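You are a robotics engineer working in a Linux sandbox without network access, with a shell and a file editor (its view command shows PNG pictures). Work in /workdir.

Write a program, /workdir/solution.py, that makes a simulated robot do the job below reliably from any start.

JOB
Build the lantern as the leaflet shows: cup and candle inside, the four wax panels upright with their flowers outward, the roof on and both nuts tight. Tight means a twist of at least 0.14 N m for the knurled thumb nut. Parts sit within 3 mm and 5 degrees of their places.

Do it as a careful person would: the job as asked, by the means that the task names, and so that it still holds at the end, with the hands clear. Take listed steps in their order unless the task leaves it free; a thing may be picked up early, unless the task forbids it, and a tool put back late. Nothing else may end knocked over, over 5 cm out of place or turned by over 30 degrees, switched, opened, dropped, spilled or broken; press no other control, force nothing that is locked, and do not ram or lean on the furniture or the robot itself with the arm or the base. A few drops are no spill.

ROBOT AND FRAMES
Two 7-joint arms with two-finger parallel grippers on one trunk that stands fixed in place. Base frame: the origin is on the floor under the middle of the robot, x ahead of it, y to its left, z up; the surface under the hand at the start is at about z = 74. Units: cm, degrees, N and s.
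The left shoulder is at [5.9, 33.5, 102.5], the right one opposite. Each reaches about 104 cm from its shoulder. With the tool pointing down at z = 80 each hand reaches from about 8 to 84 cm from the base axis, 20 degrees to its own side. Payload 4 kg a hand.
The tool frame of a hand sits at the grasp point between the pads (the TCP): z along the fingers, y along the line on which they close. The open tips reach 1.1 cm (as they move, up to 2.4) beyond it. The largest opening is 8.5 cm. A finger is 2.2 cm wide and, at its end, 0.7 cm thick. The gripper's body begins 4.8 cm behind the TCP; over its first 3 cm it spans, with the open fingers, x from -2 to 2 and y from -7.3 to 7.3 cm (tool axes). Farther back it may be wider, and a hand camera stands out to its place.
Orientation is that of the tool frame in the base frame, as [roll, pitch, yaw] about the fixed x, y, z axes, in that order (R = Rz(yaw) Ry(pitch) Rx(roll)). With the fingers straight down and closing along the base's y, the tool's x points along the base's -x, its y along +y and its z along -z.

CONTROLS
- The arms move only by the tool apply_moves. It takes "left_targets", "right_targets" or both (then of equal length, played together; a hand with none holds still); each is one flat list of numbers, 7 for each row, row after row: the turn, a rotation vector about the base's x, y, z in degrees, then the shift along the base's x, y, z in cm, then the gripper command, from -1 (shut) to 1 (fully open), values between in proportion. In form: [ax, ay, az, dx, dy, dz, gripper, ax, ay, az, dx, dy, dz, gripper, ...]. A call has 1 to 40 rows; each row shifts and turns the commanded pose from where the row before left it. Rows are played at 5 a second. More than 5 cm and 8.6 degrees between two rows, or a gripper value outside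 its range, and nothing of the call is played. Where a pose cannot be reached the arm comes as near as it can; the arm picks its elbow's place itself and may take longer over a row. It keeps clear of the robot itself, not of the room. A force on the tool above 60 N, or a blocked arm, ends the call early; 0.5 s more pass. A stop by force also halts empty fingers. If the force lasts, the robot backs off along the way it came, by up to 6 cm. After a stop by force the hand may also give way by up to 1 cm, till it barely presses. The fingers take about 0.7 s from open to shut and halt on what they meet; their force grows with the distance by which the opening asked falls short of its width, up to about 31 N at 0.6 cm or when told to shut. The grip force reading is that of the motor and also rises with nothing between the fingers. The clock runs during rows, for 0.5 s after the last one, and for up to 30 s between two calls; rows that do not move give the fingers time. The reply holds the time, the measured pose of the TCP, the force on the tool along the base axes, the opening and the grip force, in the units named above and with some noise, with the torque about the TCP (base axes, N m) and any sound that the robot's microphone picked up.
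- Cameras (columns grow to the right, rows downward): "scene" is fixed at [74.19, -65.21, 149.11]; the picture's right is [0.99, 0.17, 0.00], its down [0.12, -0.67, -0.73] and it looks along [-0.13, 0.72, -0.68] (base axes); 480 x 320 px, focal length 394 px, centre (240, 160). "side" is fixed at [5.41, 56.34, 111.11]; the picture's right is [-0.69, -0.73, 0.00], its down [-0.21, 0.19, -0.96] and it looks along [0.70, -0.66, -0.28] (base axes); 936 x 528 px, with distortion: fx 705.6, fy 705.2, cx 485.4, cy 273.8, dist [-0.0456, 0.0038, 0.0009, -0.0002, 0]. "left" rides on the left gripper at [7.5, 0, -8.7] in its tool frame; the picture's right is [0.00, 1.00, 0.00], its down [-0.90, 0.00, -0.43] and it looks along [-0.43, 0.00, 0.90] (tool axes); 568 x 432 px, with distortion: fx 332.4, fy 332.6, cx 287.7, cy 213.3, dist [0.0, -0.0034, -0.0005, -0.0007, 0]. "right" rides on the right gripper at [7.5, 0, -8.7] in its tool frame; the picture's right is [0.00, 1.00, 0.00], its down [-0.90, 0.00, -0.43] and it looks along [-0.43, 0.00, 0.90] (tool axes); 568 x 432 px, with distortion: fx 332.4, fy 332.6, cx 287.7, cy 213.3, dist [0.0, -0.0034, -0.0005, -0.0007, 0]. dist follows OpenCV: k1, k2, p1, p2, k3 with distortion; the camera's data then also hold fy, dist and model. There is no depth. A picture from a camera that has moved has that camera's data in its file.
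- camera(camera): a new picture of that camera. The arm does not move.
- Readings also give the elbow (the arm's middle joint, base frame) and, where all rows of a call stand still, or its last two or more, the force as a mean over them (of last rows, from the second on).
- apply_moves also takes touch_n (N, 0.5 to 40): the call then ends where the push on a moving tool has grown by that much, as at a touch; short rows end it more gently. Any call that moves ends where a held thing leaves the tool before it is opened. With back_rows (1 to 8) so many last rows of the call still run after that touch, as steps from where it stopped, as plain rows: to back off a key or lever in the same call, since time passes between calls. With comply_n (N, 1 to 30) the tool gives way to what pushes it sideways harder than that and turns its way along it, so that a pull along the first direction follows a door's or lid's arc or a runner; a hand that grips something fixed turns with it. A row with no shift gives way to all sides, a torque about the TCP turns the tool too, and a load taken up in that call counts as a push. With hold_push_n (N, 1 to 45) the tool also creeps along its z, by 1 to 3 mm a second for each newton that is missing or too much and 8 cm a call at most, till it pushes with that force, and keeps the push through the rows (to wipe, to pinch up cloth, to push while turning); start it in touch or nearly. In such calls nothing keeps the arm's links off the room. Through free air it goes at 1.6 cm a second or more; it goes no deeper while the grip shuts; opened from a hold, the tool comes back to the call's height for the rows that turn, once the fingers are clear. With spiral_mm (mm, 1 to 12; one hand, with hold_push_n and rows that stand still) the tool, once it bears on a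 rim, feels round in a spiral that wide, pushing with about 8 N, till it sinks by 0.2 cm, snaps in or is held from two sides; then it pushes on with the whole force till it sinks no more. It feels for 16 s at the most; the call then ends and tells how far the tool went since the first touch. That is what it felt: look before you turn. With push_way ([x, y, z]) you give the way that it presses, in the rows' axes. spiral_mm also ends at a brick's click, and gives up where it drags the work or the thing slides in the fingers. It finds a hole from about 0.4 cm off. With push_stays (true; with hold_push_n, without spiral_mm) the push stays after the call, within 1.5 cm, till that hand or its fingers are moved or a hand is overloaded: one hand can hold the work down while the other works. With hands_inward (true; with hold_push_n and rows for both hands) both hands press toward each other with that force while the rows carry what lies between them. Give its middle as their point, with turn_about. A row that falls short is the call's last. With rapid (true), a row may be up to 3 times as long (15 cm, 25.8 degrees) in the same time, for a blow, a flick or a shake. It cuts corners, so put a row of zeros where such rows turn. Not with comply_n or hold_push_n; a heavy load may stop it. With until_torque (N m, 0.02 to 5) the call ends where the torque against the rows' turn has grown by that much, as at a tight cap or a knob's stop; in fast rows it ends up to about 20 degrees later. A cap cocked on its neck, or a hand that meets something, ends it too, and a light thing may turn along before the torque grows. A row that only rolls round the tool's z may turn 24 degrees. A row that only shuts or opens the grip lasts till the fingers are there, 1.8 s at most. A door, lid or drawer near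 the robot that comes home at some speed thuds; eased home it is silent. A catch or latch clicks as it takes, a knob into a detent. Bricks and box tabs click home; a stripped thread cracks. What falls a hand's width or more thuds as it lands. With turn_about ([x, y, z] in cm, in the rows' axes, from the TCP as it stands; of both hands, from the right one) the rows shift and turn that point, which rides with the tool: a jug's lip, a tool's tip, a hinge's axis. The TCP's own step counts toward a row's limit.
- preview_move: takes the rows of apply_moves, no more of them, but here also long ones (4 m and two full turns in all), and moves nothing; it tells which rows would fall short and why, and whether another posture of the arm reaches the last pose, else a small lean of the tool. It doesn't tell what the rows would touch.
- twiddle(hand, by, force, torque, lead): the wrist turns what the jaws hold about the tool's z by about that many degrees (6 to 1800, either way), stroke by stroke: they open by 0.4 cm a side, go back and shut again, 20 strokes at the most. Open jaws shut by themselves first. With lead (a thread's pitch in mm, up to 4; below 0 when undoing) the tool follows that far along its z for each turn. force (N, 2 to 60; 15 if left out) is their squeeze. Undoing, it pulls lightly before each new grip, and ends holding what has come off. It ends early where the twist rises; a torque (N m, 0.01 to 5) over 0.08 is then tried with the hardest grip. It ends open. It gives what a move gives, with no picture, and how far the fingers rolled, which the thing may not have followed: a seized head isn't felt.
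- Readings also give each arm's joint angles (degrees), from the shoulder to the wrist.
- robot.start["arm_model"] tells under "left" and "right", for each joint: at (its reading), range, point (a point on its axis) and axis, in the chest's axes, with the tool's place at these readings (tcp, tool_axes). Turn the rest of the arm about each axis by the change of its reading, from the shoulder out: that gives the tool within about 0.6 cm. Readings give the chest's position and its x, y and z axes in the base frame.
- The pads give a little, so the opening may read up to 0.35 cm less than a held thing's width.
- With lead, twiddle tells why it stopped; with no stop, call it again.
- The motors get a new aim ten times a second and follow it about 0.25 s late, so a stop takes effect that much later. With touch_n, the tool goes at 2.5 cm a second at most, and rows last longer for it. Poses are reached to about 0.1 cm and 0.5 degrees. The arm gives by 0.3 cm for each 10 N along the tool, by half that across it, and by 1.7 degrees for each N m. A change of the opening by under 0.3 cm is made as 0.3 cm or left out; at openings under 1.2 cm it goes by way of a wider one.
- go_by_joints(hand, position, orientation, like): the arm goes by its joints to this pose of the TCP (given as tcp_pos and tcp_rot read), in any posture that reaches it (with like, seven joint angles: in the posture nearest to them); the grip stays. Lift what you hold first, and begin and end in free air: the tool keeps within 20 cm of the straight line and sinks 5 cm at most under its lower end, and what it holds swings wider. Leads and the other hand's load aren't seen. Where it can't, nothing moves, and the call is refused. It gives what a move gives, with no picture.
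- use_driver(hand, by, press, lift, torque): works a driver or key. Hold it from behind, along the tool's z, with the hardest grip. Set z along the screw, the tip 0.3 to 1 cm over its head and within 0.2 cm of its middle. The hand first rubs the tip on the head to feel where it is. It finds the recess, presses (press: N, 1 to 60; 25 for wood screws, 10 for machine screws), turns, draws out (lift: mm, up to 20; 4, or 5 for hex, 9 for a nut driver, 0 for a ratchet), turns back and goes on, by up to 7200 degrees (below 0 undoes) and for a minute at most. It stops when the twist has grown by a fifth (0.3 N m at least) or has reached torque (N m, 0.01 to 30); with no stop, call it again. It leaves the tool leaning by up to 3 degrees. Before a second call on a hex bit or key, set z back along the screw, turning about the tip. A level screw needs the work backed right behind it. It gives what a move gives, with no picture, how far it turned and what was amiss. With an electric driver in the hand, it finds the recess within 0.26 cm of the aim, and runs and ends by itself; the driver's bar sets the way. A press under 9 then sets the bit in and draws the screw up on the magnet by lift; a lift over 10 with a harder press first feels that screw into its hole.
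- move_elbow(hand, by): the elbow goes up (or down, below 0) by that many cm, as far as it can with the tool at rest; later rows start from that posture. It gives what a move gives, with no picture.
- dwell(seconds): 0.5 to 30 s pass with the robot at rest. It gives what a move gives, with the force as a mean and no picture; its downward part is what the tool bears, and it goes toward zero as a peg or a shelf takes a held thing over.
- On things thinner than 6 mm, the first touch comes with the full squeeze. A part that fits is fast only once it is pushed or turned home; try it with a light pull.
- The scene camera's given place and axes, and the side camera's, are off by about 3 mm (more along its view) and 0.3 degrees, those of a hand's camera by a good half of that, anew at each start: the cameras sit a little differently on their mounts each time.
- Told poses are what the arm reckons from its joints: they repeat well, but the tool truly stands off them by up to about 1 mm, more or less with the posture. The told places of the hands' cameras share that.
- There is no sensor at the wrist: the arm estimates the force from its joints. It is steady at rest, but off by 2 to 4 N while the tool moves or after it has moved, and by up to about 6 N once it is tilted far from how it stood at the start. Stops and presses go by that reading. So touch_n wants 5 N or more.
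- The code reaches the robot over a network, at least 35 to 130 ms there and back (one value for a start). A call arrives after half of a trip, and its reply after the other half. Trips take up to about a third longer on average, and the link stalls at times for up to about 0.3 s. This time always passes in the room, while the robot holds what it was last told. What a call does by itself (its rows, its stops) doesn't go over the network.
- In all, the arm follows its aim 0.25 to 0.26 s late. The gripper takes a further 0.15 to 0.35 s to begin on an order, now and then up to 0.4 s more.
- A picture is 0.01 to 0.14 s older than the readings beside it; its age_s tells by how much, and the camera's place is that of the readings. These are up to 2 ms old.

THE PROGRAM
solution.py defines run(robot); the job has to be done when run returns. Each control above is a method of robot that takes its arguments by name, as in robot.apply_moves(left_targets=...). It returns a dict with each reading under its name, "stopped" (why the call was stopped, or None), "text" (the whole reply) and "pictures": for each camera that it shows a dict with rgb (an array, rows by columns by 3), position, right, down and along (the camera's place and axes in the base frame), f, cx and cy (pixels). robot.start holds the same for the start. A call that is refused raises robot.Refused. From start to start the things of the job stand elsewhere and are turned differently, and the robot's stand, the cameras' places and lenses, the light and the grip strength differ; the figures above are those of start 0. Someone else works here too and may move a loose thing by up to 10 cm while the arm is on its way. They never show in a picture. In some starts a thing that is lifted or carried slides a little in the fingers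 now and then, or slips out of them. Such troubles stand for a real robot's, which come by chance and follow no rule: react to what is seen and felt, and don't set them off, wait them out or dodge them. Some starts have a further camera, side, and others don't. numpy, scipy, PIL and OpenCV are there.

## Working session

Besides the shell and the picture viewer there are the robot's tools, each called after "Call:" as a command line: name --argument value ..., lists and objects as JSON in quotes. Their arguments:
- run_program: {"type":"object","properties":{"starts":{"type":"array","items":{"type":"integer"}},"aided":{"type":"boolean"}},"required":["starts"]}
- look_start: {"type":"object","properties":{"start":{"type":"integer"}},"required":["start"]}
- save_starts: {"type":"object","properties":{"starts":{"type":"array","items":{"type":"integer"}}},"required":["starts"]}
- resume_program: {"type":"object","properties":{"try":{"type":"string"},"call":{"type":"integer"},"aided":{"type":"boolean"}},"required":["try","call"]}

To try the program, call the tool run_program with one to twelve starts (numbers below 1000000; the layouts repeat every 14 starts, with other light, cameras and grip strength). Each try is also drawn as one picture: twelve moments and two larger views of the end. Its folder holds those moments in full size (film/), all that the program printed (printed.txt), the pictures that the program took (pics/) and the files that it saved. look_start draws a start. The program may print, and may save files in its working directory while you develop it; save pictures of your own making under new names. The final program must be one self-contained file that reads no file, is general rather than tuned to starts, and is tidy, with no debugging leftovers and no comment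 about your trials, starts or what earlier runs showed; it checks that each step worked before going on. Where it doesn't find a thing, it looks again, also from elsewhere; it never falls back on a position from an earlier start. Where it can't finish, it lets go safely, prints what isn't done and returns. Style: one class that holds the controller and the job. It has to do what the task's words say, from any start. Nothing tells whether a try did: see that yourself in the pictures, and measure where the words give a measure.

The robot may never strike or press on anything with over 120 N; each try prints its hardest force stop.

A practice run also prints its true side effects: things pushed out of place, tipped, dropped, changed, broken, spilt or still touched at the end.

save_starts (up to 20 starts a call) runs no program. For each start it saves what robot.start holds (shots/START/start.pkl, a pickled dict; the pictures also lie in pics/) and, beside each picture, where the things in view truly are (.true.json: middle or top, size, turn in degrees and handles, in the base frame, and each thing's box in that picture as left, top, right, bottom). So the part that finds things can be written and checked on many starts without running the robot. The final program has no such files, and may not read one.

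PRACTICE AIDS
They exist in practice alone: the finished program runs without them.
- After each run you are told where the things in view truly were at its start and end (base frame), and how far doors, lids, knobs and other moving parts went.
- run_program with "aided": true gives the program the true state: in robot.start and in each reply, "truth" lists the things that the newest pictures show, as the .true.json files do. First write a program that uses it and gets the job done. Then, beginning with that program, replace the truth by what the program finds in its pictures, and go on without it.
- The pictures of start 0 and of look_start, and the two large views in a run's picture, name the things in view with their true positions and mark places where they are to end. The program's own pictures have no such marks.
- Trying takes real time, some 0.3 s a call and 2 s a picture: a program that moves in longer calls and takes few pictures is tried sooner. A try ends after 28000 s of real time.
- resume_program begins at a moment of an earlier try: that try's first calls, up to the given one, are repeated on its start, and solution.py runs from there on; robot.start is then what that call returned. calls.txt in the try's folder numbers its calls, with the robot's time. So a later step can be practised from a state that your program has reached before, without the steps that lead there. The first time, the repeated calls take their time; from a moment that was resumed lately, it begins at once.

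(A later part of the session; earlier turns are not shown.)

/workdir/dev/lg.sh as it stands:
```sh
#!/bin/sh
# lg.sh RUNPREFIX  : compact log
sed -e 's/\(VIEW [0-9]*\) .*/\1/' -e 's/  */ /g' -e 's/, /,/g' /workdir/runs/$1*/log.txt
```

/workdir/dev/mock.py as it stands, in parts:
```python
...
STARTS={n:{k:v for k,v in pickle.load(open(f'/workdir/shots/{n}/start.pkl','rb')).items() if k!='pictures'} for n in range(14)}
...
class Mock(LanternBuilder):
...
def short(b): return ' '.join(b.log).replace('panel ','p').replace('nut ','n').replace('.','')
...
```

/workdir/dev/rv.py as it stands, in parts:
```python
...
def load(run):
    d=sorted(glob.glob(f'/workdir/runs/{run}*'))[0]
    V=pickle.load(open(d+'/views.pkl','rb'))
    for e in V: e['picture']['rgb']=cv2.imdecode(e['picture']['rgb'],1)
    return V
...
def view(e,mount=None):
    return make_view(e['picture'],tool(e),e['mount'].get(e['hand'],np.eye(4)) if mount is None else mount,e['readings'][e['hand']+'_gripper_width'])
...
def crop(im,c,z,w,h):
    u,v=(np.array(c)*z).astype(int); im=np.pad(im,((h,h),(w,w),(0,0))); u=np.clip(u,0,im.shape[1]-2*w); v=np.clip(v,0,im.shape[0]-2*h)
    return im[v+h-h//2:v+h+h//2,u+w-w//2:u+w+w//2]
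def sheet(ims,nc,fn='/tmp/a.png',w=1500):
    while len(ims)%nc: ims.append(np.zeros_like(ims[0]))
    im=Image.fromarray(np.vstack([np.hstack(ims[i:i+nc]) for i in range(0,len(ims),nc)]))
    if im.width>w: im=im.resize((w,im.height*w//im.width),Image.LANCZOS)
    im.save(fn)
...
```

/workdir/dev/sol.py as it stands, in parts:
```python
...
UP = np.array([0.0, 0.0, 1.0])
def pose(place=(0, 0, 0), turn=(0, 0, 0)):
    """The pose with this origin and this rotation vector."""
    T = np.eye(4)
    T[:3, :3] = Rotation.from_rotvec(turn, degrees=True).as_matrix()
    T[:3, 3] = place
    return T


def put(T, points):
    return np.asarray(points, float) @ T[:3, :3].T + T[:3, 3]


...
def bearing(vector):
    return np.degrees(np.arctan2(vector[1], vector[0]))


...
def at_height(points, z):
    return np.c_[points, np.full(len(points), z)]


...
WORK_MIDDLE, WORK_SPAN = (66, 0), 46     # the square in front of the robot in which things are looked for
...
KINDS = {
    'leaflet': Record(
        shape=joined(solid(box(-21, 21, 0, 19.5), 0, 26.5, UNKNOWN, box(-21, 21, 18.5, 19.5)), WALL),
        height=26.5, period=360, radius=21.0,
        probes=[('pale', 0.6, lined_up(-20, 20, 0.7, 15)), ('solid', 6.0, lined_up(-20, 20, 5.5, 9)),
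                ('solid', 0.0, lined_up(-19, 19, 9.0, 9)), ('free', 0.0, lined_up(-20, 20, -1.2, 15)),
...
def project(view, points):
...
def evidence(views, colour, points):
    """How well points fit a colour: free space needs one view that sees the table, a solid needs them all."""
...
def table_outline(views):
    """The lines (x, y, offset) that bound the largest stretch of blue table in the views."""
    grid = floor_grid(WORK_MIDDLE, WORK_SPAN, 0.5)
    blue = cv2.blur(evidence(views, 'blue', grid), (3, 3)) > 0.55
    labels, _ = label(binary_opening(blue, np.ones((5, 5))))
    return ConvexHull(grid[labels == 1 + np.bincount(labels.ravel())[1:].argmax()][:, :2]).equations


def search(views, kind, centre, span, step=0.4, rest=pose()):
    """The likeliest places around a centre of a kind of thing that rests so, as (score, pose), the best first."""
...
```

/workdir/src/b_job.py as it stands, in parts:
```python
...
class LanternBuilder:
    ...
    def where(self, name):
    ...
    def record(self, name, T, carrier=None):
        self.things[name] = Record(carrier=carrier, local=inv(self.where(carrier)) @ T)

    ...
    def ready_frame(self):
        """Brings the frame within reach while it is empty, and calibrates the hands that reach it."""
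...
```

Call:
run_program --starts '[292,293,294,295,296,297,298,299,300,301,302,303]'

```text
start 292: the program ran to its end; ended at 930 s after 334 calls; force stops 0; side effects: none; picture: runs/038_start292/film.png
truly, at the start (base frame, cm): lantern frame middle [70.5, 1.2, 79.0], turned 30.0 degrees; candle cup middle [86.8, -17.8, 75.1], turned -159.0 degrees; votive candle middle [55.2, -7.3, 76.7], turned -56.0 degrees; flower wax panel middle [50.6, 13.1, 78.2], turned -36.0 degrees; flower wax panel middle [53.4, 17.0, 78.2], turned -36.0 degrees; flower wax panel middle [56.2, 20.9, 78.2], turned -36.0 degrees; flower wax panel middle [59.1, 24.7, 78.2], turned -36.0 degrees; lantern roof middle [90.3, -4.4, 76.3], turned -28.0 degrees; knurled thumb nut middle [56.6, -13.4, 74.8], turned 119.0 degrees; knurled thumb nut middle [71.9, -15.5, 74.8], turned 112.0 degrees; slotted panel block middle [54.8, 18.9, 75.0], turned -36.0 degrees
truly, at the end (base frame, cm): lantern frame middle [60.8, 4.3, 79.0], turned 44.0 degrees; candle cup middle [60.8, 4.3, 76.0], turned -130.0 degrees; votive candle middle [60.8, 4.2, 77.8], turned 3.0 degrees; flower wax panel middle [63.8, 1.1, 79.0], turned 44.0 degrees; flower wax panel middle [57.7, 7.5, 79.0], turned -136.0 degrees; flower wax panel middle [63.9, 7.4, 79.0], turned 134.0 degrees; flower wax panel middle [57.7, 1.2, 79.0], turned -46.0 degrees; lantern roof middle [60.8, 4.3, 85.0], turned 44.0 degrees; knurled thumb nut middle [60.7, -2.2, 83.8], turned 124.0 degrees; knurled thumb nut middle [60.8, 10.8, 83.8], turned 161.0 degrees; slotted panel block middle [54.8, 18.9, 75.0], turned -36.0 degrees; lantern leaflet middle [81.4, 30.2, 87.3], turned -51.0 degrees
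Setback: the roof slipped out of the fingers.
The lantern is built.

start 293: the program ran to its end; ended at 793 s after 261 calls; force stops 0; side effects: none; picture: runs/038_start293/film.png
truly, at the start (base frame, cm): lantern frame middle [56.1, -13.8, 79.0], turned 39.0 degrees; candle cup middle [72.4, -7.3, 75.1], turned 3.0 degrees; votive candle middle [61.3, -1.6, 76.7], turned 10.0 degrees; flower wax panel middle [40.0, 3.4, 78.2], turned -56.0 degrees; flower wax panel middle [44.0, 6.1, 78.2], turned -56.0 degrees; flower wax panel middle [48.0, 8.7, 78.2], turned -56.0 degrees; flower wax panel middle [52.0, 11.4, 78.2], turned -56.0 degrees; lantern roof middle [74.1, -21.6, 76.3], turned 131.0 degrees; knurled thumb nut middle [70.9, 12.7, 74.8], turned -162.0 degrees; knurled thumb nut middle [48.6, 25.9, 74.8], turned 2.0 degrees; slotted panel block middle [46.0, 7.4, 75.0], turned -56.0 degrees; lantern leaflet middle [82.6, 24.5, 87.3], turned -50.0 degrees
truly, at the end (base frame, cm): lantern frame middle [56.0, -13.9, 79.0], turned 38.0 degrees; candle cup middle [56.1, -13.8, 76.0], turned 41.0 degrees; votive candle middle [56.1, -13.8, 77.8], turned 18.0 degrees; flower wax panel middle [59.5, -11.1, 79.0], turned 128.0 degrees; flower wax panel middle [52.6, -16.5, 79.0], turned -52.0 degrees; flower wax panel middle [58.7, -17.3, 79.0], turned 38.0 degrees; flower wax panel middle [53.3, -10.4, 79.0], turned -142.0 degrees; lantern roof middle [56.0, -13.8, 85.0], turned 39.0 degrees; knurled thumb nut middle [55.3, -20.3, 83.8], turned 157.0 degrees; knurled thumb nut middle [56.8, -7.4, 83.8], turned -60.0 degrees; slotted panel block middle [45.9, 7.4, 75.0], turned -56.0 degrees; lantern leaflet middle [82.6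, 24.5, 87.3], turned -50.0 degrees
The lantern is built.

start 294: the program ran to its end; ended at 867 s after 306 calls; force stops 0; side effects: none; picture: runs/038_start294/film.png
truly, at the start (base frame, cm): lantern frame middle [67.8, 8.7, 79.0], turned -160.0 degrees; candle cup middle [64.6, -17.5, 75.1], turned 61.0 degrees; votive candle middle [71.1, -21.2, 76.7], turned -114.0 degrees; flower wax panel middle [51.1, 16.0, 78.2], turned -40.0 degrees; flower wax panel middle [54.1, 19.6, 78.2], turned -40.0 degrees; flower wax panel middle [57.2, 23.3, 78.2], turned -40.0 degrees; flower wax panel middle [60.3, 27.0, 78.2], turned -40.0 degrees; lantern roof middle [83.4, -9.5, 76.3], turned -53.0 degrees; knurled thumb nut middle [59.7, -4.6, 74.8], turned 74.0 degrees; knurled thumb nut middle [79.6, 0.6, 74.8], turned -45.0 degrees; slotted panel block middle [55.7, 21.5, 75.0], turned -40.0 degrees; lantern leaflet middle [80.9, 29.8, 87.3], turned -40.0 degrees
truly, at the end (base frame, cm): lantern frame middle [60.6, 6.6, 79.0], turned -132.0 degrees; candle cup middle [60.6, 6.6, 76.0], turned 109.0 degrees; votive candle middle [60.6, 6.6, 77.8], turned -81.0 degrees; flower wax panel middle [63.9, 3.7, 79.0], turned 48.0 degrees; flower wax panel middle [57.6, 3.3, 79.0], turned -42.0 degrees; flower wax panel middle [63.6, 9.8, 79.0], turned 138.0 degrees; flower wax panel middle [57.4, 9.6, 79.0], turned -132.0 degrees; lantern roof middle [60.7, 6.6, 85.0], turned -132.0 degrees; knurled thumb nut middle [60.9, 0.1, 83.8], turned 49.0 degrees; knurled thumb nut middle [60.3, 13.1, 83.8], turned -125.0 degrees; slotted panel block middle [55.7, 21.5, 75.0], turned -40.0 degrees; lantern leaflet middle [80.9, 29.8, 87.3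], turned -40.0 degrees
The lantern is built.

start 295: the program ran to its end; ended at 1370 s after 553 calls; force stops 0; side effects: none; picture: runs/038_start295/film.png
truly, at the start (base frame, cm): lantern frame middle [70.0, 4.1, 79.0], turned 109.0 degrees; candle cup middle [67.8, -17.2, 75.1], turned -165.0 degrees; votive candle middle [73.5, -12.5, 76.7], turned -127.0 degrees; flower wax panel middle [45.8, 6.6, 78.2], turned -37.0 degrees; flower wax panel middle [48.7, 10.5, 78.2], turned -37.0 degrees; flower wax panel middle [51.6, 14.3, 78.2], turned -37.0 degrees; flower wax panel middle [54.5, 18.1, 78.2], turned -37.0 degrees; lantern roof middle [88.5, -16.5, 76.3], turned 117.0 degrees; knurled thumb nut middle [76.2, -20.4, 74.8], turned -16.0 degrees; knurled thumb nut middle [51.5, -10.4, 74.8], turned -89.0 degrees; slotted panel block middle [50.2, 12.4, 75.0], turned -37.0 degrees
truly, at the end (base frame, cm): lantern frame middle [57.8, -1.6, 79.0], turned 136.0 degrees; candle cup middle [57.8, -1.6, 76.0], turned -134.0 degrees; votive candle middle [57.9, -1.5, 77.8], turned -95.0 degrees; flower wax panel middle [61.0, -4.6, 79.0], turned 46.0 degrees; flower wax panel middle [54.7, 1.4, 79.0], turned -134.0 degrees; flower wax panel middle [60.8, 1.6, 79.0], turned 137.0 degrees; flower wax panel middle [54.8, -4.8, 79.0], turned -44.0 degrees; lantern roof middle [57.8, -1.6, 85.0], turned 137.0 degrees; knurled thumb nut middle [64.3, -1.4, 83.8], turned 26.0 degrees; knurled thumb nut middle [51.3, -1.7, 83.8], turned -53.0 degrees; slotted panel block middle [50.1, 12.3, 75.0], turned -37.0 degrees
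Setback: the roof is no longer where it was.
Setback: the roof slipped out of the fingers.
Setback: the roof is no longer where it was.
Setback: the roof is no longer where it was.
Setback: the roof is no longer where it was.
Setback: the roof is no longer where it was.
Setback: the nut 2 was not found.
Setback: the nut 2 slipped out of the fingers.
The lantern is built.

start 296: the program ran to its end; ended at 798 s after 263 calls; force stops 0; side effects: none; picture: runs/038_start296/film.png
truly, at the start (base frame, cm): lantern frame middle [56.0, 0.9, 79.0], turned 135.0 degrees; candle cup middle [62.3, 18.0, 75.1], turned 93.0 degrees; votive candle middle [54.0, -15.1, 76.7], turned 150.0 degrees; flower wax panel middle [39.8, 2.4, 78.2], turned -39.0 degrees; flower wax panel middle [42.8, 6.2, 78.2], turned -39.0 degrees; flower wax panel middle [45.8, 9.9, 78.2], turned -39.0 degrees; flower wax panel middle [48.8, 13.7, 78.2], turned -39.0 degrees; lantern roof middle [70.8, -4.2, 76.3], turned -139.0 degrees; knurled thumb nut middle [59.5, 26.9, 74.8], turned 136.0 degrees; knurled thumb nut middle [65.1, 5.2, 74.8], turned 59.0 degrees; slotted panel block middle [44.3, 8.0, 75.0], turned -39.0 degrees; lantern leaflet middle [89.9, 16.9, 87.3], turned -41.0 degrees
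truly, at the end (base frame, cm): lantern frame middle [56.0, 1.0, 79.0], turned 135.0 degrees; candle cup middle [56.1, 0.9, 76.0], turned 63.0 degrees; votive candle middle [56.1, 1.0, 77.8], turned 179.0 degrees; flower wax panel middle [59.1, 4.1, 79.0], turned 135.0 degrees; flower wax panel middle [53.0, 4.1, 79.0], turned -135.0 degrees; flower wax panel middle [59.1, -2.1, 79.0], turned 45.0 degrees; flower wax panel middle [52.9, -2.1, 79.0], turned -45.0 degrees; lantern roof middle [56.1, 1.0, 85.0], turned 135.0 degrees; knurled thumb nut middle [49.5, 0.9, 83.8], turned 64.0 degrees; knurled thumb nut middle [62.5, 1.0, 83.8], turned -38.0 degrees; slotted panel block middle [44.2, 8.0, 75.0], turned -39.0 degrees
The lantern is built.

start 297: the program ran to its end; ended at 874 s after 304 calls; force stops 0; side effects: none; picture: runs/038_start297/film.png
truly, at the start (base frame, cm): lantern frame middle [60.0, 0.0, 79.0], turned -58.0 degrees; candle cup middle [71.6, -29.1, 75.1], turned -77.0 degrees; votive candle middle [71.2, 5.1, 76.7], turned 126.0 degrees; flower wax panel middle [49.4, 10.0, 78.2], turned -28.0 degrees; flower wax panel middle [51.7, 14.3, 78.2], turned -28.0 degrees; flower wax panel middle [53.9, 18.5, 78.2], turned -28.0 degrees; flower wax panel middle [56.2, 22.8, 78.2], turned -28.0 degrees; lantern roof middle [79.3, -13.1, 76.3], turned 161.0 degrees; knurled thumb nut middle [34.5, 4.5, 74.8], turned 148.0 degrees; knurled thumb nut middle [46.3, -6.6, 74.8], turned -38.0 degrees; slotted panel block middle [52.8, 16.4, 75.0], turned -28.0 degrees
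truly, at the end (base frame, cm): lantern frame middle [56.7, -2.1, 79.0], turned -57.0 degrees; candle cup middle [56.8, -2.2, 76.0], turned -38.0 degrees; votive candle middle [56.8, -2.2, 77.8], turned 83.0 degrees; flower wax panel middle [59.1, -5.8, 79.0], turned 33.0 degrees; flower wax panel middle [60.4, 0.2, 79.0], turned 123.0 degrees; flower wax panel middle [54.4, 1.5, 79.0], turned -147.0 degrees; flower wax panel middle [53.1, -4.5, 79.0], turned -57.0 degrees; lantern roof middle [56.7, -2.2, 85.0], turned 123.0 degrees; knurled thumb nut middle [50.4, -0.8, 83.8], turned 109.0 degrees; knurled thumb nut middle [63.1, -3.5, 83.8], turned -33.0 degrees; slotted panel block middle [52.8, 16.4, 75.0], turned -28.0 degrees; lantern leaflet middle [84.0, 20.3, 87.3], turned -50.0 degrees
Setback: the panel 1 slipped out of the fingers.
The lantern is built.

start 298: the program ran to its end; ended at 980 s after 375 calls; force stops 0; side effects: none; picture: runs/038_start298/film.png
truly, at the start (base frame, cm): lantern frame middle [66.9, 6.8, 79.0], turned 128.0 degrees; candle cup middle [66.1, -8.4, 75.1], turned 90.0 degrees; votive candle middle [74.9, -3.0, 76.7], turned 21.0 degrees; flower wax panel middle [46.4, 14.0, 78.2], turned -48.0 degrees; flower wax panel middle [50.0, 17.3, 78.2], turned -48.0 degrees; flower wax panel middle [53.5, 20.5, 78.2], turned -48.0 degrees; flower wax panel middle [57.1, 23.7, 78.2], turned -48.0 degrees; lantern roof middle [91.1, -4.8, 76.3], turned 160.0 degrees; knurled thumb nut middle [72.1, -22.2, 74.8], turned 72.0 degrees; knurled thumb nut middle [54.2, 5.1, 74.8], turned 155.0 degrees; slotted panel block middle [51.8, 18.9, 75.0], turned -48.0 degrees
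truly, at the end (base frame, cm): lantern frame middle [63.1, 10.6, 79.0], turned 128.0 degrees; candle cup middle [63.0, 10.6, 76.0], turned 82.0 degrees; votive candle middle [63.0, 10.7, 77.8], turned 29.0 degrees; flower wax panel middle [59.6, 7.9, 79.0], turned -52.0 degrees; flower wax panel middle [65.8, 7.1, 79.0], turned 38.0 degrees; flower wax panel middle [60.4, 14.1, 79.0], turned -142.0 degrees; flower wax panel middle [66.6, 13.3, 79.0], turned 128.0 degrees; lantern roof middle [63.1, 10.5, 85.0], turned 128.0 degrees; knurled thumb nut middle [69.5, 9.8, 83.8], turned 41.0 degrees; knurled thumb nut middle [56.6, 11.4, 83.8], turned -151.0 degrees; slotted panel block middle [51.7, 18.9, 75.0], turned -48.0 degrees
Setback: the panel 3 slipped out of the fingers.
The lantern is built.

start 299: the program ran to its end; ended at 810 s after 276 calls; force stops 0; side effects: none; picture: runs/038_start299/film.png
truly, at the start (base frame, cm): lantern frame middle [58.8, -5.4, 79.0], turned 166.0 degrees; candle cup middle [74.8, -13.4, 75.1], turned -21.0 degrees; votive candle middle [81.3, -10.0, 76.7], turned 125.0 degrees; flower wax panel middle [42.1, 5.1, 78.2], turned -62.0 degrees; flower wax panel middle [46.4, 7.4, 78.2], turned -62.0 degrees; flower wax panel middle [50.6, 9.6, 78.2], turned -62.0 degrees; flower wax panel middle [54.9, 11.8, 78.2], turned -62.0 degrees; lantern roof middle [70.9, -33.4, 76.3], turned -38.0 degrees; knurled thumb nut middle [57.7, -21.9, 74.8], turned 84.0 degrees; knurled thumb nut middle [36.5, -2.3, 74.8], turned 171.0 degrees; slotted panel block middle [48.5, 8.5, 75.0], turned -62.0 degrees
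truly, at the end (base frame, cm): lantern frame middle [58.8, -5.4, 79.0], turned 166.0 degrees; candle cup middle [58.8, -5.4, 76.0], turned -51.0 degrees; votive candle middle [58.9, -5.4, 77.8], turned 96.0 degrees; flower wax panel middle [63.1, -6.5, 79.0], turned 76.0 degrees; flower wax panel middle [57.6, -9.6, 79.0], turned -15.0 degrees; flower wax panel middle [59.8, -1.1, 79.0], turned 166.0 degrees; flower wax panel middle [54.5, -4.3, 79.0], turned -104.0 degrees; lantern roof middle [58.8, -5.3, 85.0], turned -15.0 degrees; knurled thumb nut middle [53.2, -8.7, 83.8], turned 27.0 degrees; knurled thumb nut middle [64.4, -2.1, 83.8], turned 91.0 degrees; slotted panel block middle [48.5, 8.5, 75.0], turned -62.0 degrees
The lantern is built.

start 300: the program ran to its end; ended at 1369 s after 530 calls; force stops 0; side effects: none; picture: runs/038_start300/film.png
truly, at the start (base frame, cm): lantern frame middle [59.8, 3.0, 79.0], turned -142.0 degrees; candle cup middle [70.6, -33.9, 75.1], turned 144.0 degrees; votive candle middle [55.1, -9.6, 76.7], turned 21.0 degrees; flower wax panel middle [46.4, 7.8, 78.2], turned -37.0 degrees; flower wax panel middle [49.3, 11.7, 78.2], turned -37.0 degrees; flower wax panel middle [52.2, 15.5, 78.2], turned -37.0 degrees; flower wax panel middle [55.0, 19.4, 78.2], turned -37.0 degrees; lantern roof middle [74.1, -11.3, 76.3], turned -90.0 degrees; knurled thumb nut middle [52.6, -15.1, 74.8], turned -120.0 degrees; knurled thumb nut middle [66.5, -23.7, 74.8], turned -75.0 degrees; slotted panel block middle [50.7, 13.6, 75.0], turned -37.0 degrees; lantern leaflet middle [78.9, 19.3, 87.3], turned -45.0 degrees
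truly, at the end (base frame, cm): lantern frame middle [59.8, 3.0, 79.0], turned -142.0 degrees; candle cup middle [59.9, 3.0, 76.0], turned -178.0 degrees; votive candle middle [59.9, 3.0, 77.8], turned 29.0 degrees; flower wax panel middle [62.5, -0.5, 79.0], turned 38.0 degrees; flower wax panel middle [56.3, 0.3, 79.0], turned -52.0 degrees; flower wax panel middle [63.3, 5.8, 79.0], turned 128.0 degrees; flower wax panel middle [57.1, 6.5, 79.0], turned -142.0 degrees; lantern roof middle [59.8, 3.1, 85.0], turned -142.0 degrees; knurled thumb nut middle [59.0, -3.5, 83.8], turned -122.0 degrees; knurled thumb nut middle [60.6, 9.5, 83.8], turned 107.0 degrees; slotted panel block middle [50.8, 13.7, 75.0], turned -37.0 degrees; lantern leaflet middle [78.9, 19.3, 87.3], turned -45.0 degrees
Setback: the panel 2 slipped out of the fingers.
Setback: the roof slipped out of the fingers.
Setback: the nut 1 slipped out of the fingers.
Setback: the upturned nut 2 slipped out of the fingers.
The lantern is built.

start 301: the program ran to its end; ended at 1067 s after 566 calls; force stops 0; side effects: none; picture: runs/038_start301/film.png
truly, at the start (base frame, cm): lantern frame middle [73.3, 15.5, 79.0], turned 173.0 degrees; candle cup middle [61.2, -9.4, 75.1], turned 131.0 degrees; votive candle middle [56.1, 6.5, 76.7], turned 137.0 degrees; flower wax panel middle [47.2, 15.6, 78.2], turned -55.0 degrees; flower wax panel middle [51.1, 18.4, 78.2], turned -55.0 degrees; flower wax panel middle [55.1, 21.2, 78.2], turned -55.0 degrees; flower wax panel middle [59.0, 23.9, 78.2], turned -55.0 degrees; lantern roof middle [86.8, -3.5, 76.3], turned -44.0 degrees; knurled thumb nut middle [92.3, 4.7, 74.8], turned -58.0 degrees; knurled thumb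 nut middle [69.5, -4.5, 74.8], turned 137.0 degrees; slotted panel block middle [53.1, 19.8, 75.0], turned -55.0 degrees
truly, at the end (base frame, cm): lantern frame middle [67.6, 29.8, 79.0], turned -143.0 degrees; candle cup middle [67.6, 29.8, 76.0], turned -146.0 degrees; votive candle middle [67.7, 29.9, 77.8], turned -156.0 degrees; flower wax panel middle [70.2, 26.3, 79.0], turned 37.0 degrees; flower wax panel middle [71.2, 32.5, 79.0], turned 127.0 degrees; flower wax panel middle [65.0, 33.4, 79.0], turned -143.0 degrees; flower wax panel middle [64.1, 27.2, 79.0], turned -53.0 degrees; lantern roof middle [75.3, -18.2, 76.3], turned -80.0 degrees; knurled thumb nut middle [92.3, 4.7, 74.8], turned -58.0 degrees; knurled thumb nut middle [69.5, -4.5, 74.8], turned 137.0 degrees; slotted panel block middle [53.2, 20.4, 75.0], turned -54.0 degrees
Setback: the panel 2 slipped out of the fingers.
Setback: something is in the way of the roof.
Setback: something is in the way of the roof.
Setback: the roof slipped out of the fingers.
Setback: the roof was not found.
Setback: the roof was not found.
Setback: the roof was not found.
Setback: the roof was not found.
Setback: the roof was not found.
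Setback: the roof was not found.
Setback: the roof was not found.
Setback: the roof was not found.
Setback: the roof was not found.
Setback: the roof was not found.
Not done: roof, nut 1, nut 2.

start 302: the program ran to its end; ended at 872 s after 302 calls; force stops 0; side effects: none; picture: runs/038_start302/film.png
truly, at the start (base frame, cm): lantern frame middle [66.2, 1.8, 79.0], turned 83.0 degrees; candle cup middle [41.9, 6.2, 75.1], turned 57.0 degrees; votive candle middle [72.1, -22.9, 76.7], turned -30.0 degrees; flower wax panel middle [45.3, 15.9, 78.2], turned -43.0 degrees; flower wax panel middle [48.5, 19.4, 78.2], turned -43.0 degrees; flower wax panel middle [51.8, 22.9, 78.2], turned -43.0 degrees; flower wax panel middle [55.1, 26.4, 78.2], turned -43.0 degrees; lantern roof middle [84.1, -4.1, 76.3], turned -153.0 degrees; knurled thumb nut middle [71.8, 13.5, 74.8], turned -114.0 degrees; knurled thumb nut middle [60.6, 12.0, 74.8], turned 73.0 degrees; slotted panel block middle [50.2, 21.2, 75.0], turned -43.0 degrees
truly, at the end (base frame, cm): lantern frame middle [57.7, 1.0, 79.0], turned 82.0 degrees; candle cup middle [57.7, 1.0, 76.0], turned 11.0 degrees; votive candle middle [57.7, 1.0, 77.8], turned -53.0 degrees; flower wax panel middle [58.2, 5.3, 79.0], turned 172.0 degrees; flower wax panel middle [53.3, 1.6, 79.0], turned -98.0 degrees; flower wax panel middle [62.1, 0.3, 79.0], turned 82.0 degrees; flower wax panel middle [57.1, -3.4, 79.0], turned -8.0 degrees; lantern roof middle [57.6, 1.0, 85.0], turned -98.0 degrees; knurled thumb nut middle [53.7, 6.1, 83.8], turned -134.0 degrees; knurled thumb nut middle [61.6, -4.2, 83.8], turned -19.0 degrees; slotted panel block middle [50.2, 21.1, 75.0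], turned -43.0 degrees
Setback: the panel 4 slipped out of the fingers.
The lantern is built.

start 303: the program ran to its end; ended at 763 s after 266 calls; force stops 0; side effects: none; picture: runs/038_start303/film.png
truly, at the start (base frame, cm): lantern frame middle [61.0, -22.5, 79.0], turned -133.0 degrees; candle cup middle [59.9, -6.6, 75.1], turned 62.0 degrees; votive candle middle [63.1, 6.4, 76.7], turned 1.0 degrees; flower wax panel middle [39.1, 11.1, 78.2], turned -73.0 degrees; flower wax panel middle [43.7, 12.5, 78.2], turned -73.0 degrees; flower wax panel middle [48.3, 13.8, 78.2], turned -73.0 degrees; flower wax panel middle [52.9, 15.2, 78.2], turned -73.0 degrees; lantern roof middle [74.9, -14.1, 76.3], turned -110.0 degrees; knurled thumb nut middle [64.9, -0.5, 74.8], turned 128.0 degrees; knurled thumb nut middle [54.4, -3.7, 74.8], turned 168.0 degrees; slotted panel block middle [46.0, 13.2, 75.0], turned -73.0 degrees; lantern leaflet middle [80.1, 18.0, 87.3], turned -39.0 degrees
truly, at the end (base frame, cm): lantern frame middle [43.4, -6.8, 79.0], turned -146.0 degrees; candle cup middle [43.4, -6.8, 76.0], turned 97.0 degrees; votive candle middle [43.4, -6.8, 77.8], turned -25.0 degrees; flower wax panel middle [40.9, -3.2, 79.0], turned -146.0 degrees; flower wax panel middle [47.0, -4.2, 79.0], turned 125.0 degrees; flower wax panel middle [39.7, -9.3, 79.0], turned -56.0 degrees; flower wax panel middle [45.8, -10.4, 79.0], turned 35.0 degrees; lantern roof middle [43.3, -6.7, 85.0], turned 34.0 degrees; knurled thumb nut middle [42.2, -13.2, 83.8], turned 106.0 degrees; knurled thumb nut middle [44.5, -0.4, 83.8], turned 150.0 degrees; slotted panel block middle [46.0, 13.2, 75.0], turned -73.0 degrees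; lantern leaflet middle [80.1, 18.0, 87.3], turned -39.0 degrees
The lantern is built.
```

```bash
cd /workdir; dev/lg.sh 038_start301 | awk '/pick right roof|pick left roof/{f=1} f' | grep -v "flowers\|fit panel\|fit block\|fit nut\|fit frame" | cut -c1-210 | head -120 | grep -v "^ #[0-9]* apply.*w8.5\|VIEW"
```

```text
 > pick right roof <[86.34 -3.68 78.7 ] y15.8 t30.0>
 #306 apply l n12 t546.8 p[46.55,33.35,103.98] r[-179.8,-0.1,0.1] F[-0.3,2.1,1.5] w2.07 g0.1 J3,7 -7.5,-1.6 
 #307 apply r n1 t548.2 p[47.06,-33.51,103.93] r[-179.9,-0.1,0.2] F[0.4,-1.1,0.6] w5.0 g0.0 J3,7 1.9,1.8 
 #308 apply r n20 t552.8 p[83.79,-4.44,83.26] r[179.9,-29.7,15.8] F[1.9,-1.4,1.2] w5.03 g0.0 J3,7 -0.5,-8.1 
 fit roof sup 0.86 n 332 d [-0.07 0.03 -0. ] r [ 0. 0. -0.22] -> <[86.76 -3.51 74. ] y45.6 t0.0>
 #310 apply r n2 t554.0 p[84.45,-4.1,81.97] r[179.9,-30.1,15.8] F[0.5,0.5,0.2] w5.03 g0.0 J3,7 -0.3,-8.2 
 fit roof sup 0.87 n 372 d [ 0. 0.04 -0. ] r [ 0. 0. -0.] -> <[86.77 -3.47 74. ] y45.6 t0.0>
 #312 apply r n6 t556.0 p[85.84,-3.83,79.34] r[179.9,-30.1,15.8] F[1.5,-0.6,1.3] w5.0 g0.0 J3,7 -0.4,-7.8 
 #313 apply r n1 t556.7 p[86.12,-3.66,79.06] r[179.9,-30.1,15.8] F[0.7,0.2,2.3] w5.0 g0.0 J3,7 -0.4,-7.8 
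 #314 apply r n1 t557.5 p[86.28,-3.64,78.79] r[179.9,-30.1,15.8] F[0.5,0.5,1.9] w5.03 g0.0 J3,7 -0.4,-7.7 
 #315 apply r n1 t558.6 p[86.28,-3.66,78.76] r[179.9,-30.1,15.8] F[0.1,0.3,2.6] w3.29 g23.7 J3,7 -0.4,-7.7 
 > set_down right <[67. 8. 74.] y45.8 t0.0> 1.50
 #316 apply r n10 t561.2 p[66.47,7.93,80.28] r[-179.7,-30.1,15.2] F[1.4,-1.0,1.7] w3.29 g24.4 J3,7 11.9,-30.2 L<[66.96 8.09 75.52] y45.4 t0.3>
 #317 apply r n8 t562.9 p[66.53,7.97,80.3] r[-179.7,-30.1,16.1] F[1.5,-0.7,1.5] w3.29 g23.7 J3,7 11.0,-29.1 TOUCH L<[67.02 8.14 75.54] y46.3 t0.3>
 ! set_down: something is in the way of the roof
 ! shift: something is in the way of the roof
 > put_back right
 > set_down right <[86.77 -3.47 74. ] y45.6 t0.0> 12.00
 #318 apply r n14 t566.3 p[86.27,-3.71,90.67] r[179.6,-30.1,15.8] F[0.6,-1.0,-0.1] w3.29 g23.4 J3,7 1.9,-5.9 L<[86.78 -3.6 85.91] y45.6 t0.3>
 #319 apply r n29 t572.2 p[86.41,-3.68,80.29] r[179.9,-30.6,15.7] F[0.6,0.2,2.5] w3.29 g24.0 J3,7 1.9,-6.5 TOUCH L<[86.95 -3.54 75.53] y45.7 t0.5>
 ! set_down: something is in the way of the roof
 ! put_back: something is in the way of the roof
 > set_down right <[ 73. -18. 74.] y17.7 t0.0> 12.00
 #320 apply r n13 t575.6 p[72.31,-17.93,90.71] r[-179.9,-29.4,-12.7] F[0.9,0.1,0.5] w3.29 g23.5 J3,7 18.4,-34.7 L<[ 72.76 -18.02 85.94] y17.4 t0.7>
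 #321 apply r n29 t581.5 p[72.77,-17.72,80.85] r[-179.3,-30.9,-12.4] F[1.7,1.6,6.0] w0.85 g4.0 J3,7 19.3,-37.5 TOUCH L<[ 73.35 -17.79 76.1 ] y18.0 t1.0>
 ! set_down: the roof slipped out of the fingers
 > survey
 #322 apply r n16 t585.3 p[46.71,-33.75,103.37] r[179.0,0.7,0.2] F[0.1,-0.2,0.7] w0.0 g18.9 J3,7 7.3,2.4 
 fit roof sup 0.83 n 421 d [0.15 0.19 0. ] r [ 0. -0. -0.14] -> <[ 75.35 -18.21 74. ] y9.9 t0.0>
 > ready_frame
 > shift roof fn
 ! shift: the roof was not found
 > survey
 > ready_frame
 > shift roof fn
 ! shift: the roof was not found
 > survey
 #378 go_by l n0 t692.9 p[46.56,33.4,103.99] r[179.8,-0.1,0.1] F[-1.6,1.5,1.0] w8.51 g0.0 J3,7 0.1,0.9 
 fit roof sup 0.80 n 428 d [0.14 0.19 0. ] r [ 0. -0. -0.16] -> <[ 75.34 -18.21 74. ] y9.8 t0.0>
 > ready_frame
 > shift roof fn
 ! shift: the roof was not found
 > survey
```

```bash
cd /workdir && dev/lg.sh 038_start295 | awk '/pick right roof|pick left roof/{f=1} f' | grep "roof\|VIEW" | grep -B1 "roof" | grep -v "^--\|! shift" | cut -c1-170 | head -70; grep -o "roof\[[^]]*\]y[-0-9]*[t0-9.]*" runs/038_start295/log.txt | uniq -c;  grep -o "roof\[[^]]*\]y[-0-9]*[t0-9.]*" runs/038_start301/log.txt | uniq -c
```

```text
 > pick right roof <[ 88.12 -16.69 78.7 ] y12.2 t30.0>
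 #181 VIEW 42
 fit roof sup 0.18 n 309 d [-0.87 -0.22 -0. ] r [-0. -0. -2.71] -> <[ 87.75 -16.8 74. ] y24.5 t0.0>
 ! pick: the roof is no longer where it was
 #193 VIEW 46
 fit roof sup 0.82 n 342 d [-0.22 0.05 0. ] r [ 0. -0. -5.72] -> <[ 85.38 -11.55 74. ] y24.3 t0.0>
 > shift roof fn
 > pick right roof <[ 84.87 -11.63 78.7 ] y9.3 t30.0>
 #196 VIEW 47
 fit roof sup 0.92 n 314 d [-0.09 0.08 -0. ] r [0. 0. 0.11] -> <[ 85.28 -11.47 74. ] y24.4 t0.0>
 #198 VIEW 48
 fit roof sup 0.94 n 351 d [ 0.01 -0.01 0. ] r [ 0. -0. 0.02] -> <[ 85.3 -11.48 74. ] y24.4 t0.0>
 ! set_down: the roof slipped out of the fingers
 #215 VIEW 52
 fit roof sup 0.46 n 391 d [ 0.58 -0.37 0. ] r [ 0. 0. -7.9] -> <[ 76.58 -12.77 74. ] y37.1 t0.0>
 #229 VIEW 58
 fit roof sup 0.47 n 836 d [ 0.56 -0.41 0. ] r [ 0. 0. -3.46] -> <[ 76.56 -12.81 74. ] y36.5 t0.0>
 > shift roof fn
 > pick right roof <[ 76.4 -12.88 78.69] y21.5 t10.0>
 #232 VIEW 59
 fit roof sup 0.27 n 337 d [ 0.22 -0.1 0. ] r [-0. 0. -0.25] -> <[ 76.78 -12.91 74. ] y36.3 t0.0>
 ! pick: the roof is no longer where it was
 #243 VIEW 63
 fit roof sup 0.47 n 392 d [ 0.6 -0.35 0. ] r [-0. 0. -7.72] -> <[ 76.6 -12.75 74. ] y37.3 t0.0>
 #257 VIEW 69
 fit roof sup 0.47 n 835 d [ 0.57 -0.38 0. ] r [-0. 0. -3.27] -> <[ 76.57 -12.78 74. ] y36.7 t0.0>
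 > shift roof fn
 > pick right roof <[ 76.41 -12.71 78.69] y-23.3 t10.0>
 #260 VIEW 70
 fit roof sup 0.35 n 349 d [ 0.1 0.14 -0. ] r [-0. -0. -0.2] -> <[ 76.67 -12.64 74. ] y36.5 t0.0>
 ! pick: the roof is no longer where it was
 #271 VIEW 74
 fit roof sup 0.49 n 387 d [ 0.6 -0.34 0. ] r [-0. 0. -7.82] -> <[ 76.6 -12.74 74. ] y37.2 t0.0>
 #285 VIEW 80
 fit roof sup 0.48 n 832 d [ 0.58 -0.38 0. ] r [ 0. 0. -3.39] -> <[ 76.58 -12.78 74. ] y36.6 t0.0>
 > shift roof fn
 > pick right roof <[ 76.51 -12.94 78.69] y66.6 t10.0>
 #288 VIEW 81
 fit roof sup 0.31 n 352 d [0.09 0.12 0. ] r [ 0. -0. -0.26] -> <[ 76.67 -12.66 74. ] y36.3 t0.0>
 ! pick: the roof is no longer where it was
 #300 VIEW 85
 fit roof sup 0.47 n 389 d [ 0.57 -0.36 0. ] r [ 0. 0. -7.9] -> <[ 76.57 -12.76 74. ] y37.1 t0.0>
 #314 VIEW 91
 fit roof sup 0.47 n 834 d [ 0.56 -0.37 0. ] r [ 0. 0. -3.26] -> <[ 76.56 -12.77 74. ] y36.7 t0.0>
 > shift roof fn
 > pick right roof <[ 76.4 -12.84 78.69] y21.7 t10.0>
 #317 VIEW 92
 fit roof sup 0.25 n 340 d [ 0.26 -0.14 0. ] r [-0. 0. -0.52] -> <[ 76.82 -12.91 74. ] y36.2 t0.0>
 ! pick: the roof is no longer where it was
 #329 VIEW 96
 fit roof sup 0.44 n 390 d [ 0.57 -0.39 0. ] r [ 0. 0. -8.01] -> <[ 76.57 -12.79 74. ] y37.0 t0.0>
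 #343 VIEW 102
 fit roof sup 0.46 n 833 d [ 0.55 -0.38 0. ] r [ 0. 0. -3.44] -> <[ 76.55 -12.78 74. ] y36.6 t0.0>
 > shift roof fn
 > pick right roof <[ 76.39 -12.71 78.69] y-23.4 t10.0>
 #346 VIEW 103
 fit roof sup 0.36 n 352 d [0.15 0.17 0. ] r [-0. 0. -0.04] -> <[ 76.7 -12.61 74. ] y36.5 t0.0>
 #348 VIEW 104
 fit roof sup 0.36 n 367 d [ 0. -0.01 -0. ] r [-0. 0. 0.01] -> <[ 76.7 -12.62 74. ] y36.5 t0.0>
 > let_go right roof
 > install right roof <[ 70. -15. 78.59] y36.6 t0.0> <[0. 0. 8.7] y180.0 t0.0>
 > pick right roof <[ 70. -15. 78.59] y36.6 t0.0>
 #358 VIEW 105
 fit roof sup 0.78 n 347 d [-0.09 0.17 0. ] r [ 0. -0. -0.39] -> <[ 69.91 -14.83 74. ] y36.2 t0.0>
 #360 VIEW 106
 fit roof sup 0.74 n 350 d [-0.02 0.02 0. ] r [ 0. -0. 0.22] -> <[ 69.89 -14.81 74. ] y36.4 t0.0>
 #366 VIEW 107
 fit roof sup 0.85 n 380 d [-0. 0.01 0.07] r [ 0. -0. -0.02] -> <[ 69.8 -14.81 77.02] y36.3 t0.2>
 fit roof sup 0.85 n 380 d [-0. 0.01 0.67] r [ 0. -0. -0.01] -> <[ 69.8 -14.81 77.02] y36.3 t0.2>
 fit roof sup 0.85 n 380 d [-0. 0.01 1.27] r [ 0. -0. -0.01] -> <[ 69.8 -14.81 77.02] y36.3 t0.2>
```

```bash
cd /workdir/dev && cat > t2.py <<'E'
from rv import *
V=load('038_start301'); W=load('038_start295')
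i0=next(i for i,e in enumerate(V) if e['call']>322)
print(i0,[(e['call'],e['hand']) for e in V[i0:i0+10]])
vs=[view(e) for e in V[i0:i0+10]]
for sub in (vs[:4],vs):
    print([(round(s,2),T[:2,3].round(1)) for s,T in search(sub,'roof',WORK_MIDDLE,WORK_SPAN)[:2]])
T=pose((75.35,-18.21,74),9.9*UP)
for v in vs:
    print([round(float(evidence([v],c,put(T,at_height(p,z))[None]).mean()),2) for c,z,p in KINDS['roof'].probes])
def c(v,p): return crop(np.clip(v.rgb,0,255).astype(np.uint8),project(v,np.array(p,float)),1,300,240)
ims=[c(vs[i],(75.3,-18.2,76)) for i in (2,3,8)]+[c(view(W[i]),(76.6,-12.7,76)) for i in (52,59,70)]
sheet(ims,3,w=900)
E
python t2.py
```

```text
81 [(325, 'left'), (327, 'left'), (331, 'right'), (333, 'right'), (336, 'left'), (338, 'left'), (340, 'left'), (343, 'right'), (345, 'right'), (347, 'right')]
[(np.float64(0.93), array([ 75.2, -18.4])), (np.float64(0.59), array([24.8, 36.8]))]
[(np.float64(0.93), array([ 75.2, -18.4])), (np.float64(0.53), array([36., 44.]))]
[0.35, 0.35, 0.35, 0.35]
[0.94, 1.0, 1.0, 0.96]
[0.76, 0.68, 0.84, 0.72]
[1.0, 1.0, 1.0, 1.0]
[0.35, 0.35, 0.35, 0.35]
[0.35, 0.35, 0.35, 0.35]
[1.0, 1.0, 1.0, 1.0]
[0.35, 0.35, 0.35, 0.39]
[1.0, 1.0, 1.0, 1.0]
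[0.43, 0.35, 0.35, 0.68]
```

View /tmp/a.png

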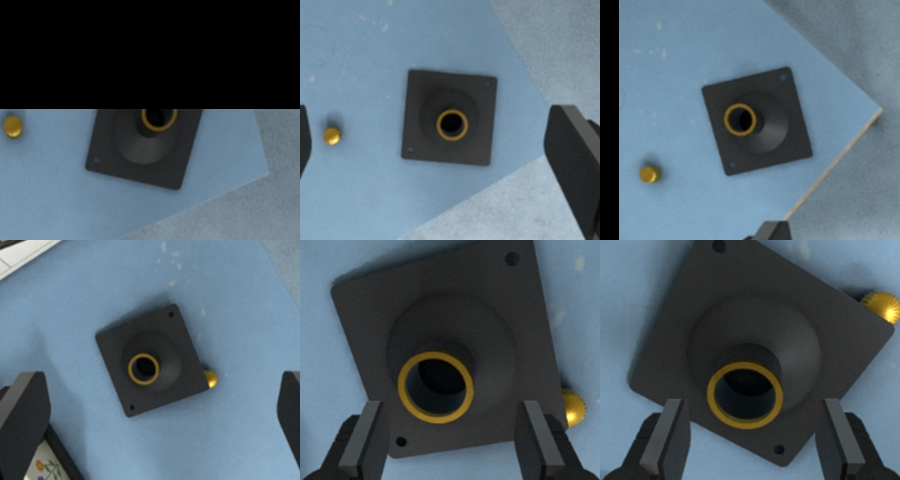

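```bash
cd /workdir/dev && ./lg.sh 038_start301 | grep -E "^ (>|!) |fit frame" | grep -v "let_go\|inspect\|seat" | cut -c1-130 | awk 'NR<16 || NR>62' | head -60; cat > t2.py <<'E'
from rv import *
V=load('038_start301')
vs=[view(e) for e in V[81:91]]
T=V[81]['things']['frame']; print(T[:3,3],bearing(T[:3,0]))
for sub in (vs[:4],vs):
    print([(round(s,2),X[:2,3].round(1)) for s,X in search(sub,'frame',WORK_MIDDLE,WORK_SPAN)[:3]])
    print([round(float(evidence(sub,c,put(T,at_height(p,z))[None]).mean()),2) for c,z,p in KINDS['frame'].probes])
def c(v,p): return crop(np.clip(v.rgb,0,255).astype(np.uint8),project(v,np.array(p,float)),1,300,240)
sheet([c(vs[i],(67.6,29.8,79)) for i in (0,1,5)],3,w=900)
E
python t2.py
```

```text
 > survey
 fit frame sup 0.74 n 434 d [0.18 0.25 0. ] r [-0. -0. 2.44] -> <[73.38 15.45 74. ] y172.4 t0.0>
 fit frame sup 0.71 n 915 d [0.14 0.25 0. ] r [ 0. -0. -2.63] -> <[73.34 15.45 74. ] y172.4 t0.0>
 > ready_frame
 > shift frame fn
 > pick left frame <[69.57 20.39 82.11] y-7.6 t0.0>
 fit frame sup 0.79 n 339 d [-0. -0.02 0. ] r [-0. -0. -0.03] -> <[73.34 15.43 74. ] y172.3 t0.0>
 fit frame sup 0.86 n 321 d [-0.01 -0.02 0. ] r [-0. -0. -0.07] -> <[73.34 15.41 74. ] y172.3 t0.0>
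 > set_down left <[68. 30. 74.] y-142.6 t0.0> 1.50
 > calibrate left
 > install left cup <[61.18 -9.36 76.96] y-45.0 t0.0> <[0. 0. 0.9] y180.0 t0.0>
 > pick left cup <[61.18 -9.36 76.96] y-45.0 t0.0>
 fit frame sup 0.75 n 244 d [-0.04 -0.02 -0. ] r [-0. 0. 0.02] -> <[67.63 29.75 74. ] y-143.3 t0.0>
 fit frame sup 0.65 n 812 d [0.05 0.02 0. ] r [ 0. -0. -0.03] -> <[67.68 29.77 74. ] y-143.3 t0.0>
 > install left candle <[56.11 6.42 78.67] y-30.0 t0.0> <[0. 0. 1.1] y180.0 t0.0>
 > ready_frame
 > shift roof fn
 ! shift: the roof was not found
 > survey
 > ready_frame
 > shift roof fn
 ! shift: the roof was not found
 > survey
 fit frame sup 0.82 n 365 d [ 0.14 0.21 -0. ] r [ 0. -0. 1.77] -> <[67.74 29.81 74. ] y-143.2 t0.0>
 > ready_frame
 > shift roof fn
 ! shift: the roof was not found
 > survey
 fit frame sup 0.83 n 365 d [0.15 0.21 0. ] r [ 0. -0. 1.77] -> <[67.75 29.81 74. ] y-143.2 t0.0>
 > ready_frame
 > shift roof fn
 ! shift: the roof was not found
 > survey
 fit frame sup 0.83 n 344 d [0.11 0.23 0. ] r [0. 0. 1.78] -> <[67.71 29.83 74. ] y-143.2 t0.0>
 > ready_frame
 > shift roof fn
 ! shift: the roof was not found
 > survey
 fit frame sup 0.85 n 348 d [ 0.14 0.21 -0. ] r [ 0. -0. 1.73] -> <[67.74 29.81 74. ] y-143.3 t0.0>
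 > ready_frame
 > shift roof fn
 ! shift: the roof was not found
 > survey
 fit frame sup 0.87 n 343 d [ 0.16 0.18 -0. ] r [ 0. -0. 1.7] -> <[67.76 29.78 74. ] y-143.3 t0.0>
 > ready_frame
 > shift roof fn
 ! shift: the roof was not found
 > survey
 fit frame sup 0.81 n 365 d [0.13 0.21 0. ] r [ 0. -0. 1.75] -> <[67.73 29.81 74. ] y-143.2 t0.0>
 > ready_frame
 > shift roof fn
 ! shift: the roof was not found
 > survey
 fit frame sup 0.88 n 348 d [0.15 0.2 0. ] r [0. 0. 1.74] -> <[67.75 29.8 74. ] y-143.3 t0.0>
 > ready_frame
 > shift roof fn
 ! shift: the roof was not found
 > survey
 > ready_frame
 > shift roof fn
[67.66  29.758 74.   ] -143.3077739495103
[(np.float64(0.74), array([67.6, 29.6])), (np.float64(0.62), array([28.4, 26.8])), (np.float64(0.6), array([22.8, 22.4]))]
[0.68, 0.81, 0.73, 1.0, 0.52]
[(np.float64(0.72), array([67.6, 29.6])), (np.float64(0.67), array([28.4, 35.2])), (np.float64(0.64), array([20.4, 34. ]))]
[0.49, 0.92, 0.72, 1.0, 0.8]
```

View /tmp/a.png

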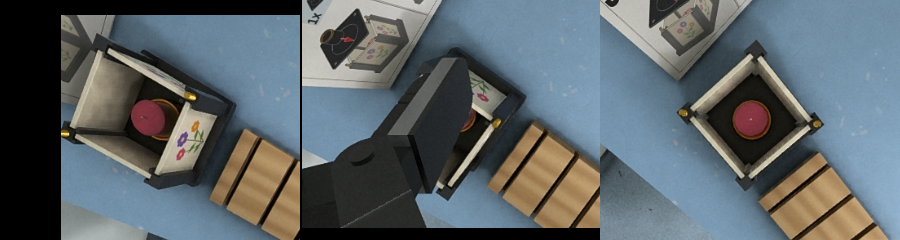

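```bash
cd /workdir/dev && cat > t2.py <<'E'
from mock import *
V=load('038_start301')
e=V[10]; print({n:(T[:2,3].round(1).tolist(),round(bearing(T[:3,0]))) for n,T in e['things'].items() if 'panel' not in n}, [n for n in e['things'] if 'panel' in n])
b=Mock(7,np.random.default_rng(0)); print({n:(b.where(n)[:2,3].round(1).tolist(),round(bearing(b.where(n)[:3,0]))) for n in b.things if 'panel' not in n})
vs=[view(x,e['mount'][x['hand']]) for x in V[:10]]
print([(round(s,2),X[:2,3].round(1)) for s,X in search(vs[:4],'nut',WORK_MIDDLE,WORK_SPAN)[:5]])
print([(round(s,2),X[:2,3].round(1)) for s,X in search(vs,'nut',WORK_MIDDLE,WORK_SPAN)[:5]])
b.things={}
for n,T in e['things'].items(): b.record(n,T,e['carriers'][n])
b.table=table_outline(vs); print(b.shoulder, STARTS[7]['chest position'], e['readings']['chest position'])
b.ready_frame(); print(short(b))
E
python t2.py; ./lg.sh 038_start301 | head -50 | grep "fit [^p]" | cut -c1-120
```

```text
{'frame': ([73.3, 15.4], 172), 'leaflet': ([86.4, 22.8], -48), 'block': ([53.1, 19.7], 125), 'roof': ([86.8, -3.5], 46), 'cup': ([61.2, -9.4], 0), 'candle': ([56.1, 6.4], 0), 'nut 1': ([69.5, -4.5], 0), 'nut 2': ([92.3, 4.6], 0)} ['panel 1', 'panel 2', 'panel 3', 'panel 4']
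{'frame': ([73.3, 15.5], 173), 'cup': ([61.2, -9.4], 131), 'candle': ([56.1, 6.5], 137), 'roof': ([86.8, -3.5], -44), 'nut 1': ([92.3, 4.7], -58), 'nut 2': ([69.5, -4.5], 137), 'block': ([53.1, 19.8], -55), 'leaflet': ([86.9, 22.9], -49)}
[(np.float64(0.91), array([69.6, -4.4])), (np.float64(0.91), array([92.4,  4.8])), (np.float64(0.73), array([ 60. , -10.4])), (np.float64(0.68), array([60. , -8.4])), (np.float64(0.66), array([ 62.4, -10. ]))]
[(np.float64(0.92), array([69.6, -4.4])), (np.float64(0.91), array([92.4,  4.8])), (np.float64(0.73), array([ 60. , -10.4])), (np.float64(0.7), array([60. , -8.4])), (np.float64(0.68), array([ 62.4, -10. ]))]
{'left': array([  6.4 ,  32.63, 102.48]), 'right': array([  6.17, -33.52, 102.48])} [0.0, -0.01, 102.48] [-0.03, 0.02, 102.48]
frame:l ->[65 12]l2
 fit frame sup 0.74 n 434 d [0.18 0.25 0. ] r [-0. -0. 2.44] -> <[73.38 15.45 74. ] y172.4 t0.0>
 fit block sup 0.56 n 800 d [-0.07 0.14 -0. ] r [-0. 0. -0.03] -> <[53.13 19.74 74. ] y125.0 t0.0>
 fit roof sup 0.81 n 319 d [0.02 0.04 0. ] r [-0. 0. 0.71] -> <[86.82 -3.56 74. ] y45.7 t0.0>
 fit cup sup 0.62 n 133 d [ 0.04 -0.26 0. ] r [-0. -0. 0.] -> <[61.24 -9.46 74. ] y0.0 t0.0>
 fit candle sup 0.83 n 124 d [0.12 0.05 0. ] r [ 0. 0. -0.] -> <[56.12 6.45 74. ] y-0.0 t0.0>
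 fit nut sup 0.90 n 158 d [-0.09 -0.09 0. ] r [ 0. 0. -0.] -> <[69.51 -4.49 74. ] y-0.0 t0.0>
 fit nut sup 0.89 n 102 d [-0.05 -0.16 0. ] r [ 0. -0. -0.] -> <[92.35 4.64 74. ] y-0.0 t0.0>
```

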